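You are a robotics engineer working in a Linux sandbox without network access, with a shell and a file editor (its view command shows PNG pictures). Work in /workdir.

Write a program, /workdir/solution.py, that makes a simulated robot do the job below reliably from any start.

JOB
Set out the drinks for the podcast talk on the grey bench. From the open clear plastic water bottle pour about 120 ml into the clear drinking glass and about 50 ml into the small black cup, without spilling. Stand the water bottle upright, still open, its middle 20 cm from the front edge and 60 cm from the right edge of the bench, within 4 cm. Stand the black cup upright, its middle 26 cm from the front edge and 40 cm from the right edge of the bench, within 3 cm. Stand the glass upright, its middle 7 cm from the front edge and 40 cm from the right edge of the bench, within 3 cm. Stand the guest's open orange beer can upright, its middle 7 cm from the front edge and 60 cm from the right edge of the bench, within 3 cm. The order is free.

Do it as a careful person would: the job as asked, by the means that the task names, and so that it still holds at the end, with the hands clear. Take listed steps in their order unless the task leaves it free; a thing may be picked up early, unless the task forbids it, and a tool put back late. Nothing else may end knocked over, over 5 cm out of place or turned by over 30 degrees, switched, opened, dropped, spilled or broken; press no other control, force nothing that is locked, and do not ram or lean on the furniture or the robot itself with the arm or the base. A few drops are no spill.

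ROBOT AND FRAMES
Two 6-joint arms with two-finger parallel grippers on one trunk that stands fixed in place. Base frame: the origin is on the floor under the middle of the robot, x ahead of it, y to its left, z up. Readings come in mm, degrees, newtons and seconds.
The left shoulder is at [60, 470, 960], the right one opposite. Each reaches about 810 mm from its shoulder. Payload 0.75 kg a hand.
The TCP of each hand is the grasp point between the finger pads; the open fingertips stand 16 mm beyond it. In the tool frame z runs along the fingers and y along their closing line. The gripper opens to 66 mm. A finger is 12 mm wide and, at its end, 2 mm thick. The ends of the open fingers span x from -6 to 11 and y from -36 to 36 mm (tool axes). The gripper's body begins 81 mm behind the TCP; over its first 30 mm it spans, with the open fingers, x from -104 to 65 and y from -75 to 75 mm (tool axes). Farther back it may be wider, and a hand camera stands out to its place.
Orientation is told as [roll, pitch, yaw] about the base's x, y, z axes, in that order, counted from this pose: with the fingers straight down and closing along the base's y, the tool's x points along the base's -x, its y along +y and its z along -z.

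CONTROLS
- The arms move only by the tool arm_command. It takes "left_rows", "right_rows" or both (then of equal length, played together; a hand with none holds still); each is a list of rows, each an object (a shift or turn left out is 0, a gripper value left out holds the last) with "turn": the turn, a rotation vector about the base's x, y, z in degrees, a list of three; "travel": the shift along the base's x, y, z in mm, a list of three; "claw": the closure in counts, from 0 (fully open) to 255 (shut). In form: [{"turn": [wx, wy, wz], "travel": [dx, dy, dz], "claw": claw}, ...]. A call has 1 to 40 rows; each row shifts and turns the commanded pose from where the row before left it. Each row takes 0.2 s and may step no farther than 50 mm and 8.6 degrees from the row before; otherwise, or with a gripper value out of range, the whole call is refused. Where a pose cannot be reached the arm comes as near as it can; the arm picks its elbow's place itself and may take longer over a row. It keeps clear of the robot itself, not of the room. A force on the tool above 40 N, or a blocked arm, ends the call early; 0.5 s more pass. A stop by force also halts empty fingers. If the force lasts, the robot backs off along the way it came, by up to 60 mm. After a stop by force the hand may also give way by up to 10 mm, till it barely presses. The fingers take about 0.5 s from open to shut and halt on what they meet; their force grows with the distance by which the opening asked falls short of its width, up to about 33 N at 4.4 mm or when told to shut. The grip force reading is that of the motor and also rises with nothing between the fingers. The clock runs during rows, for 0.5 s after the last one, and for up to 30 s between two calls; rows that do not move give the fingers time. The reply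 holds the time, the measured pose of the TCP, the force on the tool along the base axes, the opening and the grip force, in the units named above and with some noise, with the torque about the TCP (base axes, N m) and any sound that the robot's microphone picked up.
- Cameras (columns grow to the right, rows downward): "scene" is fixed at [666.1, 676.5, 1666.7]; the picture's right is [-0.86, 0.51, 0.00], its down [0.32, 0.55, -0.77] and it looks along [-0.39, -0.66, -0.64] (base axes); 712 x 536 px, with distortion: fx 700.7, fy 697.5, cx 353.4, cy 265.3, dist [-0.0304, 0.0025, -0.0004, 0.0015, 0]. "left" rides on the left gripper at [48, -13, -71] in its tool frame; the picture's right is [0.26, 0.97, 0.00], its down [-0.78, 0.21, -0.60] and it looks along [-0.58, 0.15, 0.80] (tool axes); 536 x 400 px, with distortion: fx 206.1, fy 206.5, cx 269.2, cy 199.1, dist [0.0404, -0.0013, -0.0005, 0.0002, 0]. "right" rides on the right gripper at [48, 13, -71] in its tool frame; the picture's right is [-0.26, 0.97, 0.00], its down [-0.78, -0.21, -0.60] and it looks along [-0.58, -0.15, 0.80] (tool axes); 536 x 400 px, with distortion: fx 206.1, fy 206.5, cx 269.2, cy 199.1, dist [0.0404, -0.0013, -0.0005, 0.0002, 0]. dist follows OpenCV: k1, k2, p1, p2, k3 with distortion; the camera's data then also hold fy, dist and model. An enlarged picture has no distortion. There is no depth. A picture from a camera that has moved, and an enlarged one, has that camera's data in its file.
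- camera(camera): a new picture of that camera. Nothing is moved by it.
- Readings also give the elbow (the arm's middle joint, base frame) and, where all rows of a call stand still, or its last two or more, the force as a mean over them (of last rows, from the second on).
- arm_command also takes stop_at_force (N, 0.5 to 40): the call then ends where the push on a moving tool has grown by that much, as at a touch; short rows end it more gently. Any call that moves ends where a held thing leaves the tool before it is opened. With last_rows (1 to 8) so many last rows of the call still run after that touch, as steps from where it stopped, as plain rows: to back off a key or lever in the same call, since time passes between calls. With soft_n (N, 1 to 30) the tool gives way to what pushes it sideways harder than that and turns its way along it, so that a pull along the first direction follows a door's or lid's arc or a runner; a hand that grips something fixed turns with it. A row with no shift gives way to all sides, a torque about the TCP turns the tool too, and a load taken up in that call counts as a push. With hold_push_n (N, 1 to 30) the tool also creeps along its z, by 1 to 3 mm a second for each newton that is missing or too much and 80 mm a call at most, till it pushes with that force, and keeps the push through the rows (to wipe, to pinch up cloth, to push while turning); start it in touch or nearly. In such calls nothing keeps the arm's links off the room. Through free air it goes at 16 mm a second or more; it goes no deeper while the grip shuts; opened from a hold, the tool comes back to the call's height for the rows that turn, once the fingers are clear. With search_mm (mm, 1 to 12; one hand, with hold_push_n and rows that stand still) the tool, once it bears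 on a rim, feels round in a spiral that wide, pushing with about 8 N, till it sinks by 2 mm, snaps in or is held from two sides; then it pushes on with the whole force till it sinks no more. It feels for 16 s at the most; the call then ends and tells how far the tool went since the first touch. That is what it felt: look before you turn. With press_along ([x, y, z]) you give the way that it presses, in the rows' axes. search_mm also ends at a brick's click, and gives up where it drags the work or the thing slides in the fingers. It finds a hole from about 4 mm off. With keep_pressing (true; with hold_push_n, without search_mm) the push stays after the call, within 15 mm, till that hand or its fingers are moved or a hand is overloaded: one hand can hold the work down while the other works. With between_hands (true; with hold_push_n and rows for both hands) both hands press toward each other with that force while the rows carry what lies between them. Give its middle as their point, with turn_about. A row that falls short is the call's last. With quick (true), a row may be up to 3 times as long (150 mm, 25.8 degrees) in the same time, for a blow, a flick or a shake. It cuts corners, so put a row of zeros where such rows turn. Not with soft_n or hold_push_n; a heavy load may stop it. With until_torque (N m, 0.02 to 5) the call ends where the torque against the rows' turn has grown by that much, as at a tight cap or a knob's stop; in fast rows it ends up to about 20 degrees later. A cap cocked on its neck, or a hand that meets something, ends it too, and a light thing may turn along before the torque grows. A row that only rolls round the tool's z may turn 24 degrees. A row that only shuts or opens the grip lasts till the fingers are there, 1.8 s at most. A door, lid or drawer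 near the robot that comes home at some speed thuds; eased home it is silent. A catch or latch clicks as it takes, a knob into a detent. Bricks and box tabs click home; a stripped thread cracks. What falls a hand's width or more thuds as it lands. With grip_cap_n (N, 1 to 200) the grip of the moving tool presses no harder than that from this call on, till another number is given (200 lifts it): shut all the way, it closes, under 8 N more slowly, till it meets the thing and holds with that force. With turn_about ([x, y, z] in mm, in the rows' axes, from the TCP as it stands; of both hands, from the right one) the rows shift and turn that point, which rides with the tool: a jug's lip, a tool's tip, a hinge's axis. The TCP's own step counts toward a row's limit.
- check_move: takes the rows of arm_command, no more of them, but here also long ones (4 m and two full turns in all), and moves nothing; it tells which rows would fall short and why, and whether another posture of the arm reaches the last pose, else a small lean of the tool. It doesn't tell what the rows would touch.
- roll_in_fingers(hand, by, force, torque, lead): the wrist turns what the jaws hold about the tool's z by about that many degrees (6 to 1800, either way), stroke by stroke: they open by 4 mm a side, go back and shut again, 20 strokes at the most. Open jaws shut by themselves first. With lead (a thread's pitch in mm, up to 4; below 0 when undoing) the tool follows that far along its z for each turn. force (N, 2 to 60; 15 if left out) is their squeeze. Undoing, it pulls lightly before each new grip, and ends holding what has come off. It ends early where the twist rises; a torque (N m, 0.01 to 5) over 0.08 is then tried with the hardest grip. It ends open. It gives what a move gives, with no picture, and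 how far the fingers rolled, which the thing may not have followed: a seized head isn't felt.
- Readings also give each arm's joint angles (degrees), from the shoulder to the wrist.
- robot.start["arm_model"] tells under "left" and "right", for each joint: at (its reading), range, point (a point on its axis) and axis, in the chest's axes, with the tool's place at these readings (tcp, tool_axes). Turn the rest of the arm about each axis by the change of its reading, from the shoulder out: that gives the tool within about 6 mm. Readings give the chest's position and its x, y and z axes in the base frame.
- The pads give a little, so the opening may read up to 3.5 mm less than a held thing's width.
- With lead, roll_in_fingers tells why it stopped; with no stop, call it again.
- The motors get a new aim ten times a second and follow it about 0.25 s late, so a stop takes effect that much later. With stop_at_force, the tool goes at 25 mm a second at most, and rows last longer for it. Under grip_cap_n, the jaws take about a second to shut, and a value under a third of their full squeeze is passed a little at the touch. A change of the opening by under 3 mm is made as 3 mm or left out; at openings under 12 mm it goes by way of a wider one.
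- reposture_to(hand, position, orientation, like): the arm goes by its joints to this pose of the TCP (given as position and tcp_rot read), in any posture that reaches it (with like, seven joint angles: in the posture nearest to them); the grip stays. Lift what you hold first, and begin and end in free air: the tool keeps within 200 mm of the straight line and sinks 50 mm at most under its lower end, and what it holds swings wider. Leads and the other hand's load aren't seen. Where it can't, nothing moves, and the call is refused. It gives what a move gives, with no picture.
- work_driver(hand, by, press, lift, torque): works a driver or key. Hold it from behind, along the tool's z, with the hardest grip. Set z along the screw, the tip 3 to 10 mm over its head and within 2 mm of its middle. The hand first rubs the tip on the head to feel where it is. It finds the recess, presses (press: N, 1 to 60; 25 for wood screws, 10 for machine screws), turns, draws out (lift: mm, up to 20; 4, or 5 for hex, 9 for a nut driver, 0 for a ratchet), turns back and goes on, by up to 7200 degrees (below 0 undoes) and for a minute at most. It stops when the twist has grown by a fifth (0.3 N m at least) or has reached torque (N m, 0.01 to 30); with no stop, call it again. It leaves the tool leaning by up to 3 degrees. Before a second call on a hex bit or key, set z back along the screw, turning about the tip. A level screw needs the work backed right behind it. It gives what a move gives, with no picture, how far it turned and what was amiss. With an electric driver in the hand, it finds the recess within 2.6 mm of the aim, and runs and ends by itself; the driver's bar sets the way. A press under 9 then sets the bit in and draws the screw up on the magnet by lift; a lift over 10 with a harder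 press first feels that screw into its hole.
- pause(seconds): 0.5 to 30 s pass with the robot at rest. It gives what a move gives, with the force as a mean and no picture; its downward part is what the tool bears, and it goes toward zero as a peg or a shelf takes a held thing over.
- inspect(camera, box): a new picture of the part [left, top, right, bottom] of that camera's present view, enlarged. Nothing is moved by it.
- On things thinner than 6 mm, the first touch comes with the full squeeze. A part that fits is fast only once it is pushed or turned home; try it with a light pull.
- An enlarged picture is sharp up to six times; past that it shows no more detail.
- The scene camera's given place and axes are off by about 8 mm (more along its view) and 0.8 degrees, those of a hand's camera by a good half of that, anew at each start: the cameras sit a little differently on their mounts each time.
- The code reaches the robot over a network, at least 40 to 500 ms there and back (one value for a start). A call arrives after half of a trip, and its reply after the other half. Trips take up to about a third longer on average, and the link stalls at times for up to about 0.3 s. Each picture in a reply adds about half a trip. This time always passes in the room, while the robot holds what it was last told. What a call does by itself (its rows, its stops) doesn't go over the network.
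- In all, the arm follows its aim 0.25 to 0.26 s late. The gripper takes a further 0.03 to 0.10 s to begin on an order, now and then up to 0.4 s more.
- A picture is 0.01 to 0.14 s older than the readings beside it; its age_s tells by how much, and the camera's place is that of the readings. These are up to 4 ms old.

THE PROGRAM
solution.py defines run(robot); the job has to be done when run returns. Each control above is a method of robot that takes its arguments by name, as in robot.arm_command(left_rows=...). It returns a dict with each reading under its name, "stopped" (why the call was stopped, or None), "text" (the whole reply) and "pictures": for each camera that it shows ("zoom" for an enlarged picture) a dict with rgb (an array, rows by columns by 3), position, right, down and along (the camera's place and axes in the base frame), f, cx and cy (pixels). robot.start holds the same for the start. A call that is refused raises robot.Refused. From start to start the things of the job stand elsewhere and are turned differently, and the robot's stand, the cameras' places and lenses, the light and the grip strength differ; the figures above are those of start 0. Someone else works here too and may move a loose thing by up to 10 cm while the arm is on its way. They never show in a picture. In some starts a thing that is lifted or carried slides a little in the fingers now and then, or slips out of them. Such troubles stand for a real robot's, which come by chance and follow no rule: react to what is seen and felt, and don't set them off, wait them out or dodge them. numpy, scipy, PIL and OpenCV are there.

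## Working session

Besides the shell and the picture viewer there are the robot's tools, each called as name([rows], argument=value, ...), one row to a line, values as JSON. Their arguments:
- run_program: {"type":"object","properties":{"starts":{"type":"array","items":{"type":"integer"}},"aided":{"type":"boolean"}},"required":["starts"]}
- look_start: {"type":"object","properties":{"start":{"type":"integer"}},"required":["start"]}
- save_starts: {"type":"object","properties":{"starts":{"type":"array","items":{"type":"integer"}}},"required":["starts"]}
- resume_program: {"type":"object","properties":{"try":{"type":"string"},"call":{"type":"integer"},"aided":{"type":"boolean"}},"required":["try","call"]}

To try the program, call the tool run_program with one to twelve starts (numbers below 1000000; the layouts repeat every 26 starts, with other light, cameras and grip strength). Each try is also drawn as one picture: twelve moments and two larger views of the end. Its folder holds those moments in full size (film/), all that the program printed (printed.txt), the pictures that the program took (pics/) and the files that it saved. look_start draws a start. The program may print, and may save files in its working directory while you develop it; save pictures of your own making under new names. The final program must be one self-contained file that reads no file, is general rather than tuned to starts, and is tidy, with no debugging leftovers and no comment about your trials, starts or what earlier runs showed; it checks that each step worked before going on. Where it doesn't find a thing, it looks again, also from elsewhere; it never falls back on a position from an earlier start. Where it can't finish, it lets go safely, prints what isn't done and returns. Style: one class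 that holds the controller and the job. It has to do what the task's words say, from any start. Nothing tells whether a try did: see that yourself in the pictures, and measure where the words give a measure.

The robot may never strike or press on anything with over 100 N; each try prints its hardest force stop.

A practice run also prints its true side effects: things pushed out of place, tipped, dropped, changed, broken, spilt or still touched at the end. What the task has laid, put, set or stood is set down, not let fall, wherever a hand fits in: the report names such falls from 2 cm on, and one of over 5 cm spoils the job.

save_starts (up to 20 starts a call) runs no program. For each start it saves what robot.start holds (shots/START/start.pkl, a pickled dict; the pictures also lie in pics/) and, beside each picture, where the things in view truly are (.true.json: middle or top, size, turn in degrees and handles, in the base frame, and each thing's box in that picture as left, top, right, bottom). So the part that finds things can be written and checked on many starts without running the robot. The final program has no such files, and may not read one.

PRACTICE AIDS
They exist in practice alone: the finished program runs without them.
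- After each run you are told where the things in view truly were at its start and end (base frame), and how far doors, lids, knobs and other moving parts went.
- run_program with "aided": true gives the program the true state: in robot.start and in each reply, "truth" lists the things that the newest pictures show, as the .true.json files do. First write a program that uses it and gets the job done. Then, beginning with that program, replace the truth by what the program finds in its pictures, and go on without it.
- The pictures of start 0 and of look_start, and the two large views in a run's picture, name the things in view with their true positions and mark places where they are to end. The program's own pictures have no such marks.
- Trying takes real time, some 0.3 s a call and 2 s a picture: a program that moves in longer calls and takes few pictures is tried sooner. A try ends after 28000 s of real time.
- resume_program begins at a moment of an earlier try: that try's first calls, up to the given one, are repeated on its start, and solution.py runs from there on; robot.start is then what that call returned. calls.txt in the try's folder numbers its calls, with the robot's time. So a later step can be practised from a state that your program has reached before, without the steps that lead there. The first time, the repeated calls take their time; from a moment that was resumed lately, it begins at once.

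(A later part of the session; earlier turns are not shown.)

```bash
cd /workdir && grep -n "^calib\|^bench" runs/041_start144/log.txt | cut -c1-420; grep -n "glass\|^PICK\|^PUT" runs/041_start144/log.txt | grep -v "tip\|watch 25" | cut -c1-140 | head -70; grep " tip glass" runs/041_start146/log.txt | tail -12 | cut -c1-130
```

```text
20:calib 1064 {'left': array([-0.3,  0.1, -0.2,  0.6,  2.8, -3.6]), 'right': array([-0.8,  0.1, -0.2,  2.9,  2.2, -2.9])} {'left': array([-2.6,  0. , -0.2,  0.5, -0.8,  0. ]), 'right': array([-4.4,  2.4,  0.3, -0.1,  0.4, -0.2]), 'scene': array([  4.3, -16.7,   2.9,  -0.1,   0.1,   0.1])}
21:bench [ 232. -648.  915.] [ 240. -650.]
25:   search glass v17 n18 r400 [ 544.6 -162.8] 0.36 err [-7.4  3.2]
31:   search glass v20 n3 r8 [ 544.8 -163.2] 0.28 err [-7.2  2.8]
32:   search glass v20 n3 r130 [ 552.4 -176. ] 0.29 err [  0.4 -10. ]
38:   search glass v23 n3 r8 [ 547.4 -165.6] 0.38 err [-4.6  0.4]
39:   search glass v23 n3 r130 [ 553.4 -175.8] 0.44 err [ 1.4 -9.8]
40:PICK cup [  0.  -30.4  42. ] dip 60.0 az 55.79
47:   search glass v26 n3 r8 [ 553.2 -176.8] 0.37 err [  1.2 -10.8]
48:   search glass v26 n3 r130 [ 553.2 -176.8] 0.37 err [  1.2 -10.8]
56:PICKED True
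67:PUT cup [ 493.1 -247.8  915. ]
73:   search glass v31 n3 r8 [ 552.8 -176.4] 0.29 err [  0.8 -10.4]
74:   search glass v31 n3 r130 [ 552.8 -176.4] 0.29 err [  0.8 -10.4]
80:   search glass v34 n3 r8 [ 553.6 -176. ] 0.43 err [  1.6 -10. ]
82:PICK glass [  0.  -37.4  84. ] dip 60.0 az 10.78
87:   search glass v37 n3 r8 [ 553.2 -176.6] 0.30 err [  1.2 -10.6]
88:   search glass v37 n3 r130 [ 545.  -162.6] 0.35 err [-7.   3.4]
90:PICKED False
91:   truth glass [552.0, -166.0, 961.0] tilt 0 yaw -31.0 [915.0, 1007.0]
96:   search glass v40 n3 r8 [ 552.8 -175.8] 0.30 err [ 0.8 -9.8]
97:   search glass v40 n3 r130 [ 552.8 -175.8] 0.30 err [ 0.8 -9.8]
99:PICK glass [  0.  -37.4  84. ] dip 60.0 az 10.84
104:   search glass v43 n3 r8 [ 553.4 -176.6] 0.30 err [  1.4 -10.6]
105:   search glass v43 n3 r130 [ 544.4 -162.8] 0.33 err [-7.6  3.2]
108:WATCH 20 glass v 44 [-9.2 13.2  2.5] err [-7.8  2.6  2.5]
110:WATCH 11 glass v 45 [-0.5  0.1  2.1] err [-8.3  2.8  2.1]
114:PICKED True
115:   truth glass [551.0, -169.0, 989.0] tilt 2 yaw -27.0 [942.0, 1037.0]
118:   truth glass [310.0, -253.0, 993.0] tilt 3 yaw 4.0 [944.0, 1041.0]
125:PUT glass [ 301.5 -248.6  915. ]
126:   truth glass [314.0, -251.0, 961.0] tilt 0 yaw 4.0 [915.0, 1007.0]
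132:   search glass v48 n3 r8 [ 314.9 -260.4] 0.55 err [ 0.9 -9.4]
133:PICK glass [  0.  -37.4  84. ] dip 60.0 az 39.42
139:   search glass v51 n3 r8 [ 305.1 -248.6] 0.44 err [-8.9  2.4]
140:PICKED False
141:   truth glass [314.0, -251.0, 961.0] tilt 0 yaw 4.0 [915.0, 1007.0]
147:   search glass v54 n3 r8 [ 314.7 -260.6] 0.55 err [ 0.7 -9.6]
148:PICK glass [  0.  -37.4  84. ] dip 60.0 az 39.42
154:   search glass v57 n3 r8 [ 305.9 -248.8] 0.46 err [-8.1  2.2]
156:WATCH 20 glass v 58 [-0.1  0.2  1.9] err [-8.2  2.4  1.9]
158:WATCH 11 glass v 59 [0.3 0.6 2.1] err [-7.9  3.   2.1]
162:PICKED True
163:   truth glass [315.0, -254.0, 992.0] tilt 3 yaw 8.0 [944.0, 1041.0]
166:   truth glass [310.0, -254.0, 993.0] tilt 3 yaw 11.0 [944.0, 1042.0]
173:PUT glass [ 301.8 -247.3  915. ]
174:   truth glass [314.0, -252.0, 961.0] tilt 0 yaw 11.0 [915.0, 1007.0]
180:   search glass v62 n3 r8 [ 315.4 -261.1] 0.56 err [ 1.4 -9.1]
181:PICK glass [  0.  -37.4  84. ] dip 60.0 az 39.28
187:   search glass v65 n3 r8 [ 306.  -248.9] 0.43 err [-8.   3.1]
188:PICKED False
189:   truth glass [314.0, -252.0, 961.0] tilt 0 yaw 11.0 [915.0, 1007.0]
195:   search glass v68 n3 r8 [ 315.4 -261.3] 0.56 err [ 1.4 -9.3]
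196:PICK glass [  0.  -37.4  84. ] dip 60.0 az 39.25
202:   search glass v71 n3 r8 [ 315.8 -260.5] 0.37 err [ 1.8 -8.5]
203:   search glass v71 n3 r130 [ 305.6 -249.3] 0.43 err [-8.4  2.7]
205:WATCH 20 glass v 72 [-9.7 11.6  1.7] err [-7.9  3.1  1.7]
207:WATCH 11 glass v 73 [ 0.2 -0.1  2.1] err [-7.7  3.   2.1]
211:PICKED True
212:   truth glass [315.0, -255.0, 993.0] tilt 2 yaw 14.0 [944.0, 1041.0]
215:   truth glass [310.0, -254.0, 992.0] tilt 2 yaw 17.0 [944.0, 1040.0]
222:PUT glass [ 302.  -247.8  915. ]
223:   truth glass [313.0, -254.0, 961.0] tilt 0 yaw 17.0 [915.0, 1007.0]
229:   search glass v76 n3 r8 [ 312.  -261.8] 0.53 err [-1.  -7.8]
230:PICK glass [  0.  -37.4  84. ] dip 60.0 az 39.56
236:   search glass v79 n3 r8 [ 304.4 -251.8] 0.44 err [-8.6  2.2]
238:WATCH 20 glass v 80 [0.1 0.5 2.1] err [-8.4  2.6  2.1]
240:WATCH 11 glass v 81 [0.5 0.5 1.9] err [-8.   3.1  1.9]
244:PICKED True
245:   truth glass [311.0, -254.0, 996.0] tilt 4 yaw 20.0 [947.0, 1044.0]
248:   truth glass [308.0, -251.0, 995.0] tilt 4 yaw 22.0 [947.0, 1044.0]
255:PUT glass [ 302.  -247.4  915. ]
#162 t236.5 tip glass 81.0 -> 80.9 True lip [  2.2   0.2 115.1] poured 36 R 328 brink 295 w 58.3
#169 t244.3 tip glass 85.8 -> 85.8 True lip [  1.5   0.1 111.9] poured 61 R 219 brink 267 w 58.3
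#171 t248.3 tip glass 82.3 -> 82.2 True lip [  1.7  -0.4 114.6] poured 61 R 301 brink 267 w 58.3
#178 t256.2 tip glass 86.7 -> 86.8 True lip [  1.9  -0.6 112.1] poured 85 R 198 brink 236 w 58.3
#180 t260.0 tip glass 83.1 -> 83.6 True lip [  1.8   0.6 112.5] poured 85 R 270 brink 236 w 58.3
#187 t268.1 tip glass 86.8 -> 86.1 True lip [  1.1  -0.2 112.1] poured 104 R 214 brink 214 w 58.3
#189 t271.9 tip glass 82.7 -> 82.1 True lip [  2.3  -0.5 113.3] poured 104 R 303 brink 214 w 58.3
#196 t280.0 tip glass 86.9 -> 87.0 True lip [  1.1  -1.6 112.4] poured 104 R 193 brink 212 w 58.3
#198 t283.8 tip glass 83.7 -> 83.9 True lip [  1.5  -0.  112. ] poured 104 R 262 brink 212 w 58.3
#205 t292.0 tip glass 87.1 -> 87.4 True lip [  2.   -0.7 110.1] poured 115 R 183 brink 197 w 58.3
#207 t295.9 tip glass 84.0 -> 84.2 True lip [  1.8  -0.2 112.4] poured 115 R 257 brink 197 w 58.1
#212 t309.5 tip glass 0.0 -> -0.5 True lip [-115.2    0.3  243.5] poured 130 R 0 brink 191 w 58.1
```

```bash
cd /workdir && ls && wc -l src/*
```

```text
__pycache__
dev
pics
runs
shots
solution.py
src
start0
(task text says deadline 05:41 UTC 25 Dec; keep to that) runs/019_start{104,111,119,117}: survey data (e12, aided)
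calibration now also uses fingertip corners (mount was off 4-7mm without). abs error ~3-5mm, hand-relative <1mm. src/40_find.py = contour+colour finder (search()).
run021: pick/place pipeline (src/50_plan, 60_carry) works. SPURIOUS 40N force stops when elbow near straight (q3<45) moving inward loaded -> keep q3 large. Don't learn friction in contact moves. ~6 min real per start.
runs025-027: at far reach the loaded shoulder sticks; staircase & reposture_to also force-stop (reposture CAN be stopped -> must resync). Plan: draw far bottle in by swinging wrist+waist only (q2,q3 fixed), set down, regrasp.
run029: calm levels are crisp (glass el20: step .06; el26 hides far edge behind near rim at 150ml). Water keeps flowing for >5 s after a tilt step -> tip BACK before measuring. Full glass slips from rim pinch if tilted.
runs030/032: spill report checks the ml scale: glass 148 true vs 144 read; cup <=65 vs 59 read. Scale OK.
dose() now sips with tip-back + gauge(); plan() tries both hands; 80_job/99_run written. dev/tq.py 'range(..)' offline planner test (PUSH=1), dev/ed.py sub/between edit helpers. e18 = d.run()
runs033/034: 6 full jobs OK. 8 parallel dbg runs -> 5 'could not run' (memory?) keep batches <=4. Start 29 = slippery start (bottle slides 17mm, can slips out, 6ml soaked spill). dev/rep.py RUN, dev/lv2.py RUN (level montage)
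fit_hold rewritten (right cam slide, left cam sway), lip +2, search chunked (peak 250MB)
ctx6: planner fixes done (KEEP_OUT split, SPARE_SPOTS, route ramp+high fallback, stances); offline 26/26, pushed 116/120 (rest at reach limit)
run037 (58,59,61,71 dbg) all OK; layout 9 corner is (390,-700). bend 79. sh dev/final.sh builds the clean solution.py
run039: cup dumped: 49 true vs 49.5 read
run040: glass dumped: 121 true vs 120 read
  206 src/00_head.py
  108 src/10_motion.py
   80 src/20_cam.py
  113 src/30_calib.py
  182 src/40_find.py
  205 src/50_plan.py
  131 src/60_carry.py
  177 src/70_pour.py
   45 src/80_job.py
    4 src/99_run.py
 1251 total
```

```bash
cd /workdir && cat src/00_head* src/10_motion* src/20_cam*
```

```text
"""Sets out the drinks on the bench: pours water into a glass and a cup and stands
glass, cup, bottle and can on their places.

Lengths are in mm, angles in degrees, volumes in ml, all in the robot's base frame.
"""
import heapq
import itertools

import cv2
import numpy as np
from scipy.spatial.transform import Rotation

# The arms: link lengths, joint ranges, and the signs that turn readings into model angles.
SHOULDER = {"left": np.array([60.0, 470.0, 960.0]), "right": np.array([60.0, -470.0, 960.0])}
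UPPER_ARM, FOREARM, HAND, ELBOW_KINK = 305.9, 300.0, 199.7, 11.25
JOINT_RANGE = np.array([[-175, 175], [-104, 70], [2, 178], [-175, 175], [-105, 126], [-175, 175.0]])
JOINT_SIGN = {"right": np.ones(6), "left": np.array([-1, 1, 1, -1, 1, -1.0])}
FINGERS_DOWN = np.diag([-1.0, 1.0, -1.0])
WRIST_TO_TOOL = np.array([[0, 0, 1.0], [0, 1, 0], [-1, 0, 0]])
CAMERA_PLACE = {"left": np.array([48, -13, -71.0]), "right": np.array([48, 13, -71.0])}
CAMERA_AXES = {hand: np.array([[-0.2588 * s, 0.9659, 0.0], [-0.7799, -0.209 * s, -0.59],
                               [-0.57, -0.1527 * s, 0.8074]]).T for hand, s in (("left", -1), ("right", 1))}
FINGERTIPS = np.array([[8.0, -33.0, 15.0], [8.0, 33.0, 15.0]])
# The hand in its tool frame. A finger's y counts outward from its pad; balls are (x, y, z, radius).
FINGER_CORNERS = np.array([[-4, 0, 16], [9, 0, 16], [-13, 0, -62], [-13, 30, -62], [14, 25, -20], [16, 42, -60.0]])
FINGER_BALLS = np.array([[3, 1, 10, 6], [2, 5, -10, 10], [0, 11, -30, 17], [-12, 14, -55, 16], [12, 14, -55, 16.0]])
HAND_BALLS = np.array([[x, y, -96, 20] for x in (-10, 10) for y in (-58, -29, 0, 29, 58)]
                      + [[50, -10, -78, 17], [50, 10, -78, 17], [-55, 0, -120, 22], [-85, 0, -115, 30],
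                         [0, 0, -135, 36], [0, 0, -170, 36], [0, 0, -200, 38.0]])
UP = np.array([0.0, 0.0, 1.0])
BENCH = 915.0
# Boxes that the arms keep out of, from the bench's front right corner: the bench itself,
# the wall beside it, and the strips along its back for the appliances, their handles and the tools.
KEEP_OUT = np.array([[[0, -999, -999], [999, 2500, 6]], [[-999, -999, -999], [999, -10, 999]],
                     [[436, 0, 0], [999, 2500, 330]], [[403, 0, 140], [999, 2500, 250]],
                     [[270, 820, 0], [999, 2500, 85]], [[305, 1060, 0], [999, 2500, 250]]], float)
# Bare spots of the bench, between towel and bottle cap, on which a thing may be stood aside.
SPARE_SPOTS = [(x, y, 0) for x in range(60, 331, 45) for y in range(400, 781, 45) if x < 200 or y < 680]

# The job: each thing's distance from the front and from the right edge, and the leeway; the drinks.
GOALS = {"glass": (70, 400, 30), "cup": (260, 400, 30), "bottle": (200, 600, 40), "can": (70, 600, 30)}
DRINKS = {"glass": 120.0, "cup": 50.0}

# The things. sure: the likeness that counts as seen; wall: two (radius, height) of the outline;
# rims: circles that show, as (radius, height, degrees to either side of the near point);
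# paint: coloured patches, as (colour, radius, lowest, highest, degrees to either side).
THINGS = {
    "glass": {"radius": 38.7, "height": 92, "sure": 0.3, "wall": [(35.2, 5), (38.6, 88)],
              "rims": [(37.4, 92, 180), (37.4, 92, 174), (32.5, 12.5, 180)], "paint": []},
    "cup": {"radius": 31.5, "height": 50, "sure": 0.55, "wall": [(29.2, 4), (31.3, 46)],
            "rims": [(30.4, 50, 180), (29, 0.5, 75)], "paint": [("dark", 30, 10, 42, 55)]},
    "can": {"radius": 32.7, "height": 115, "sure": 0.35, "wall": [(32.7, 15), (32.7, 95)],
            "rims": [(26.3, 115, 180), (32.7, 98.5, 70)], "paint": [("orange", 32.7, 50, 92, 55)]},
    "bottle": {"radius": 32.2, "height": 213, "sure": 0.25, "wall": [(32.2, 65), (32.2, 108)],
               "rims": [(15.6, 199.3, 120), (32.2, 61.5, 70), (32.2, 111.5, 70)],
               "paint": [("yellow", 15, 199.3, 199.3, 100), ("green", 32.2, 63.5, 63.5, 55)]}}

# How the things are held. Glass and cup are pinched by the rim, since the jaws don't span them.
# branch: the way the wrist bends; dips: of the fingers; swing: the liked azimuth off the arm's plane;
# opening: of the jaws on the way in; widths: what they may read on the thing; load: its weight in N;
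# offsets: the TCP from the foot (ahead, left, up);
# stations: the far look, the near look and the point over the thing, as (back along the fingers, up);
# bend: with a straighter elbow, friction reads as an overload when the arm draws the load in.
RIM_GRIP = {"hands": ("right", "left"), "branch": 1, "dips": (60, 50, 72, 40), "swing": 0,
            "opening": 30, "widths": (1.5, 12), "stations": [(190, 20), (75, 15), (0, 32)], "bend": 50}
GRIPS = {
    "glass": {**RIM_GRIP, "load": 2.0, "offsets": [(0, -37.4, 84), (0, 37.4, 84)]},
    "cup": {**RIM_GRIP, "load": 0.3, "offsets": [(0, -30.4, 42), (0, 30.4, 42)]},
    "can": {"hands": ("left", "right"), "branch": 1, "dips": (45, 35, 55), "swing": 0,
            "opening": 66, "widths": (58, 65.5), "load": 3.0, "offsets": [(0, 0, 85)],
            "stations": [(190, 20), (100, 10), (0, 50)], "bend": 55},
    "bottle": {"hands": ("right", "left"), "branch": -1, "dips": (10, 3), "swing": -15,
               "opening": 66, "widths": (50, 64.5), "load": 3.5, "offsets": [(3, 0, 90)],
               "stations": [(190, 90), (100, 55), (0, 72)], "bend": 79}}
LIFT = 32.0

# Insides, as heights and the radii there.
BORES = {"glass": ([12.5, 92], [32.3, 36]), "cup": ([3, 50], [27, 29.4]),
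         "bottle": ([2, 10, 135, 150, 170, 190, 212.5], [26, 30.7, 30.7, 26.2, 18.2, 11.8, 10.8])}
# How water shows against a vessel's far wall: the weights of log red, green and blue, the least
# step in that tint, and the angles from above at which it is best seen; the largest sip it takes.
WATER = {"glass": {"tint": (-1, 0, 1), "step": 0.014, "elevations": (20, 16, 24), "sip": 28},
         "cup": {"tint": (0.4, 0.3, 0.3), "step": 0.2, "elevations": (42, 39, 36), "sip": 20}}

# Postures from which the hand cameras look the bench over; they turn every wrist joint both ways.
SURVEY = {
    "right": [(22, -38, 112, -22, 95, 80), (12, -26, 100, -14, 90, 112), (5, -45, 128, 36, 62, -49),
              (18, -20, 91, 8, 72, -106), (21, 15, 42, 17, 105, -66), (16, -26, 108, 40, 41, 56),
              (30, -22, 105, -42, 50, 110), (53, 1, 67, -5, 89, 58), (45, 5, 62, -25, 75, -45)],
    "left": [(-15, -21, 95, -31, 91, -15), (-32, -38, 118, -18, 55, 22), (-36, -13, 85, -1, 69, 94),
             (-42, 15, 45, -10, 100, 40), (-25, -19, 103, -45, 38, -49), (-50, -30, 115, 45, 42, -110),
             (-57, 10, 55, -1, 85, -38), (-50, 5, 62, 25, 75, 45)]}
REST = np.array([0.0, -22.0, 85.0, 0.0, 85.0, 0.0])


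def turn(vector):
    """Rotation matrix of a rotation vector in degrees."""
    return cv2.Rodrigues(np.radians(np.asarray(vector, float)))[0]


def turn_vector(matrix):
    return Rotation.from_matrix(matrix).as_rotvec(degrees=True)


def unit(vector):
    return vector / (np.linalg.norm(vector, axis=-1, keepdims=True) + 1e-12)


def heading(azimuth):
    return np.array([np.cos(np.radians(azimuth)), np.sin(np.radians(azimuth)), 0.0])


def bearing(vector):
    return np.degrees(np.arctan2(vector[1], vector[0]))


def pointing(azimuth, dip):
    """Tool axes with the fingers along an azimuth, dipped below the level, closing level."""
    return turn([0, 0, azimuth]) @ turn([0, dip - 90, 0]) @ FINGERS_DOWN


def links(hand, q):
    """Elbow, wrist, TCP and tool axes of an arm at the joint angles q."""
    waist = turn([0, 0, q[0]])
    elbow = SHOULDER[hand] + waist @ turn([0, q[1] + ELBOW_KINK, 0])[:, 2] * UPPER_ARM
    forearm = waist @ turn([0, q[1] + q[2] - 90, 0])
    wrist = elbow + forearm[:, 0] * FOREARM
    axes = forearm @ turn([q[3], 0, 0]) @ turn([0, q[4], 0]) @ turn([q[5], 0, 0]) @ WRIST_TO_TOOL
    return elbow, wrist, wrist + axes[:, 2] * HAND, axes


def forward(hand, q):
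    return links(hand, q)[2:]


def inverse(hand, place, axes, branch):
    """Joint angles for a tool pose, with the wrist bent the way of branch's sign; None if too far."""
    wrist = place - axes[:, 2] * HAND - SHOULDER[hand]
    cosine = (wrist @ wrist - UPPER_ARM ** 2 - FOREARM ** 2) / (2 * UPPER_ARM * FOREARM)
    if abs(cosine) > 1:
        return None
    bend = np.arccos(cosine)
    rise = (np.arctan2(wrist[2], np.hypot(*wrist[:2]))
            + np.arctan2(FOREARM * np.sin(bend), UPPER_ARM + FOREARM * cosine))
    q = [bearing(wrist), 90 - np.degrees(rise) - ELBOW_KINK, np.degrees(bend) + ELBOW_KINK]
    rest = (turn([0, 0, q[0]]) @ turn([0, q[1] + q[2] - 90, 0])).T @ axes @ WRIST_TO_TOOL.T
    sign = 1 if branch >= 0 else -1
    return np.r_[q, np.degrees([np.arctan2(sign * rest[1, 0], -sign * rest[2, 0]),
                                sign * np.arccos(np.clip(rest[0, 0], -1, 1)),
                                np.arctan2(sign * rest[0, 1], sign * rest[0, 2])])]


def joint_room(q):
    """Degrees left before a joint reaches its limit or the wrist is straight."""
    if q is None:
        return -np.inf
    return min((q - JOINT_RANGE[:, 0]).min(), (JOINT_RANGE[:, 1] - q).min(), abs(q[4]) - 5)


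def content(name, level):
    """What an upright vessel holds up to a level."""
    heights = np.linspace(BORES[name][0][0], level, 50)
    return np.pi * np.mean(np.interp(heights, *BORES[name]) ** 2) * (level - heights[0]) / 1000


def retained(tilt):
    """What the bottle can hold at a tilt."""
    heights = np.arange(BORES["bottle"][0][0], BORES["bottle"][0][-1] + 0.1, 0.5)
    radii = np.interp(heights, *BORES["bottle"])
    cosine, sine = np.cos(np.radians(tilt)), np.sin(np.radians(tilt))
    weir = (heights * cosine - radii * sine)[heights > 135].max()
    dry = np.clip((heights * cosine - weir) / (radii * sine + 1e-9), -1, 1)
    return np.sum(radii ** 2 * (np.arccos(dry) - dry * np.sqrt(1 - dry ** 2))) * 0.5 / 1000


def project(view, points):
    """Pixels of base-frame points in a view; points behind the camera land far outside."""
    local = (np.asarray(points, float) - view["place"]) @ view["axes"]
    plane = np.where(local[..., 2:] > 5, local[..., :2] / np.maximum(local[..., 2:], 5), 9.0)
    return view["centre"] + plane * view["focal"]


def sight(view, pixels):
    """Base-frame unit rays through pixels of a view."""
    plane = (np.asarray(pixels, float) - view["centre"]) / view["focal"]
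    return unit(np.concatenate([plane, np.ones_like(plane[..., :1])], -1)) @ view["axes"].T


class DrinksJob:
    """The controller of both arms and the cameras, and the job itself."""

    def __init__(self, robot):
        self.robot = robot
        self.state = robot.start
        self.joint_error = {hand: np.zeros(6) for hand in SHOULDER}
        self.mount_error = {camera: np.zeros(6) for camera in ("left", "right", "scene")}
        self.command = {hand: None for hand in SHOULDER}
        self.friction = {hand: np.zeros((2, 6)) for hand in SHOULDER}
        self.load = {hand: 0.0 for hand in SHOULDER}
        self.touching = False
        self.corner = None
        self.at = {}
        self.hold = None
        self.poured = {name: 0.0 for name in DRINKS}
        self.brink = retained(55)

    # ------------------------------------------------------------------ motion

    def read_joints(self, hand):
        """Joint angles as the motors count them, taken from the steadier pose reading."""
        angles = np.delete(self.state[hand + "_joint angles"], 2) * JOINT_SIGN[hand]
        axes = Rotation.from_euler("xyz", self.state[hand + "_tcp_rot"], degrees=True).as_matrix()
        q = inverse(hand, np.array(self.state[hand + "_position"]), axes @ FINGERS_DOWN, angles[4])
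        return q if q is not None and np.abs(q - angles).max() < 1 else angles

    def joints(self, hand):
        return self.read_joints(hand) + self.joint_error[hand]

    def pose(self, hand):
        return forward(hand, self.joints(hand))

    def opening(self, hand):
        return self.state[hand + "_gripper_width"]

    def reposture(self, hand, q):
        """Moves through free air to a posture, which may lie on the wrist's other branch."""
        q = q - self.joint_error[hand]
        place, axes = forward(hand, q)
        self.state = self.robot.reposture_to(
            hand=hand, position=place.tolist(), like=np.insert(q * JOINT_SIGN[hand], 2, 0).tolist(),
            orientation=Rotation.from_matrix(axes @ FINGERS_DOWN).as_euler("xyz", degrees=True).tolist())
        self.command[hand] = q
        if self.state["stopped"]:
            self.command[hand] = self.read_joints(hand)
            raise RuntimeError(f"the {hand} arm was {self.state['stopped']}")

    def lead(self, hand, q):
        """How far each joint's command has to lie from it to move it down (row 0) or up (row 1)."""
        height = forward(hand, q)[0][2]
        lever = np.array([forward(hand, q + step)[0][2] - height for step in np.eye(6) * 0.0573])
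        bare = np.array([[-0.2, -0.75 - 2.8 * abs(lever[1]), -0.5 - 1.1 * abs(lever[2]), -0.2, -0.3, -0.2],
                         [0.2, 0.0, 0.1, 0.4, 0.2, 0.3]])
        weight = self.load[hand] * lever * [0, 0.3, 0.3, 1.5, 1.5, 1.5]
        return bare + weight + 0.4 * np.abs(weight) * [[-1], [1]] + self.friction[hand]

    def send(self, hand, commands, width=None):
        """Plays joint commands, one row each or more where a row would be too long."""
        rows = []
        place, axes = forward(hand, self.command[hand])
        for q in commands:
            next_place, next_axes = forward(hand, q)
            travel, twist = next_place - place, turn_vector(next_axes @ axes.T)
            count = int(max(np.linalg.norm(travel) / 49, np.linalg.norm(twist) / 8.5)) + 1
            row = {"travel": (travel / count).tolist(), "turn": (twist / count).tolist()}
            rows += [row if width is None else {**row, "claw": round(255 * (1 - width / 66))}] * count
            place, axes = next_place, next_axes
        self.command[hand] = commands[-1]
        for first in range(0, len(rows), 40):
            self.state = self.robot.arm_command(**{hand + "_rows": rows[first:first + 40]})
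            if self.state["stopped"] or "out of reach" in self.state["text"]:
                self.reposture(hand, self.joints(hand) + self.lead(hand, self.joints(hand)).mean(0))
                return False
        return True

    def follow(self, hand, postures, width=None):
        """Runs through postures, leading each joint by its sag and friction. False if stopped."""
        start = self.joints(hand)
        anchor, way, commands = start, np.zeros(6, int), []
        for q in postures:
            moving = np.abs(q - anchor) > [0.03, 0.12, 0.12, 0.15, 0.12, 0.1]
            way = np.where(moving, np.sign(q - anchor), way).astype(int)
            anchor = np.where(moving, q, anchor)
            down, up = self.lead(hand, q)
            lead = np.where(way > 0, up, np.where(way < 0, down, (up + down) / 2))
            commands.append(q - self.joint_error[hand] + lead)
        if not self.send(hand, commands, width):
            return False
        miss = np.clip(postures[-1] - self.joints(hand), -1, 1)
        for joint in np.flatnonzero(way * (not self.touching)):
            self.friction[hand][int(way[joint] > 0), joint] += 0.6 * miss[joint]
        self.friction[hand] = np.clip(self.friction[hand], -1, 1)
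        return True

    def line(self, hand, start, place, axes, step=30, pivot=np.zeros(3)):
        """Postures along which the tool point pivot runs straight from start to a pose; None if it can't."""
        first_place, first_axes = forward(hand, start)
        twist = turn_vector(axes @ first_axes.T)
        count = int(max(np.linalg.norm(place - first_place) / step, np.linalg.norm(twist) / (2 + step / 8))) + 1
        begin, end = first_place + first_axes @ pivot, place + axes @ pivot
        postures = []
        for share in np.arange(1, count + 1) / count:
            between = turn(twist * share) @ first_axes
            q = inverse(hand, begin + (end - begin) * share - between @ pivot, between, start[4])
            if joint_room(q) < 2 or np.abs(q - (postures or [start])[-1]).max() > 60:
                return None
            postures.append(q)
        return postures

    def move(self, hand, place, axes, step=30, within=None, pivot=np.zeros(3), width=None):
        """Straight move, step mm a row, corrected until it ends within so many mm. False if stopped."""
        for _ in range(1 if within is None else 6):
            postures = self.line(hand, self.joints(hand), place, axes, step, pivot)
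            if postures is None:
                raise RuntimeError(f"the {hand} arm can't reach {np.round(place)}")
            if not self.follow(hand, postures, width):
                return False
            if within is None or np.linalg.norm((self.pose(hand)[0] - place) * [1, 1, 0.4]) < within:
                break
        return True

    def grip(self, hand, width):
        """Sets the opening; 0 shuts with the whole force."""
        self.send(hand, [self.command[hand]] * 3, width)

    # ----------------------------------------------------------------- cameras

    def photograph(self, camera, box=None):
        """A new view of a camera, or of a box in it; free of distortion, with its true pose."""
        if box is None:
            picture = self.robot.camera(camera=camera)["pictures"][camera]
        else:
            picture = self.robot.inspect(camera=camera, box=[int(v) for v in box])["pictures"]["zoom"]
        focal = np.array([picture["f"], picture.get("fy", picture["f"])])
        image = np.ascontiguousarray(picture["rgb"])
        if "dist" in picture:
            lens = np.array([[focal[0], 0, picture["cx"]], [0, focal[1], picture["cy"]], [0, 0, 1]])
            maps = cv2.initUndistortRectifyMap(lens, np.asarray(picture["dist"]), None, lens,
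                                               image.shape[1::-1], cv2.CV_32FC1)
            image = cv2.remap(image, *maps, cv2.INTER_CUBIC, borderMode=cv2.BORDER_REPLICATE)
        axes = Rotation.from_matrix(np.stack([picture[k] for k in ("right", "down", "along")], 1)).as_matrix()
        view = {"camera": camera, "image": image, "focal": focal,
                "centre": np.array([picture["cx"], picture["cy"]]),
                "read": (np.asarray(picture["position"], float), axes)}
        if camera != "scene":
            view.update(joints=self.read_joints(camera), opening=self.opening(camera))
        self.correct(view)
        return view

    def correct(self, view):
        """Puts a view's camera where the joint and mount errors found so far say it truly was."""
        camera, (place, axes) = view["camera"], view["read"]
        mount = self.mount_error[camera]
        if camera == "scene":
            view["place"], view["axes"] = place + mount[:3], turn(mount[3:]) @ axes
            return
        read_place, read_axes = forward(camera, view["joints"])
        true_place, true_axes = forward(camera, view["joints"] + self.joint_error[camera])
        view["place"] = true_place + true_axes @ (read_axes.T @ (place - read_place) + mount[:3])
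        view["axes"] = true_axes @ turn(mount[3:]) @ read_axes.T @ axes

    def enlarge(self, camera, point, radius):
        """An enlarged view of a ball round a point."""
        picture = self.robot.start["pictures"][camera]
        size = np.array(picture["rgb"].shape[1::-1])
        view = {"focal": picture["f"], "centre": np.array([picture["cx"], picture["cy"]])}
        if camera == "scene":
            view.update(place=picture["position"], axes=np.stack([picture[k] for k in ("right", "down", "along")], 1))
        else:
            tcp, tool = self.pose(camera)
            view.update(place=tcp + tool @ (CAMERA_PLACE[camera] + self.mount_error[camera][:3]),
                        axes=tool @ CAMERA_AXES[camera])
        ray = (point - view["place"]) @ view["axes"]
        half = size * np.clip(radius * view["focal"] * np.linalg.norm(ray) / ray[2] ** 2 / size[1], 1 / 12, 0.5)
        middle = np.clip(project(view, point), half, size - half)
        return self.photograph(camera, np.round(np.r_[middle - half, middle + half]))

    def looking(self, hand, eye, target, roll=0.0, above=10.0):
        """Tool pose that has the hand's camera at eye and target so many degrees off the fingers' side."""
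        ray = unit(np.asarray(target, float) - eye)
        axes = pointing(bearing(ray), np.degrees(np.arcsin(-ray[2])) + 35.2 - above)
        seen = axes @ CAMERA_AXES[hand] @ [0, -np.sin(np.radians(above)), np.cos(np.radians(above))]
        axes = turn(ray * roll) @ Rotation.align_vectors([ray], [seen])[0].as_matrix() @ axes
        return eye - axes @ CAMERA_PLACE[hand], axes

    def unhidden(self, view, margin=1.5):
        """Mask of the pixels that the picture's border and the camera's own fingers leave free."""
        mask = np.zeros(view["image"].shape[:2], np.uint8)
        mask[6:-6, 6:-6] = 1
        hand = view["camera"]
        if hand != "scene":
            tcp, tool = forward(hand, view["joints"] + self.joint_error[hand])
            for side in (-1, 1):
                corners = (FINGER_CORNERS + [0, view["opening"] / 2, 0]) * [1, side, 1]
                corners = corners[:, None] + margin * np.array([[1, 1, 0], [1, -1, 0], [-1, 1, 0], [-1, -1, 0]])
                outline = project(view, tcp + corners.reshape(-1, 3) @ tool.T).astype(np.int32)
                cv2.fillConvexPoly(mask, cv2.convexHull(outline), 0)
        return mask

    @staticmethod
    def brightness(view):
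        """A view's brightness, evened out between dim and bright light."""
        grey = view["image"].astype(np.float32).mean(2) + 2
        return np.clip(255 * (grey / np.percentile(grey, 98)) ** 0.6, 0, 255).astype(np.float32)
```

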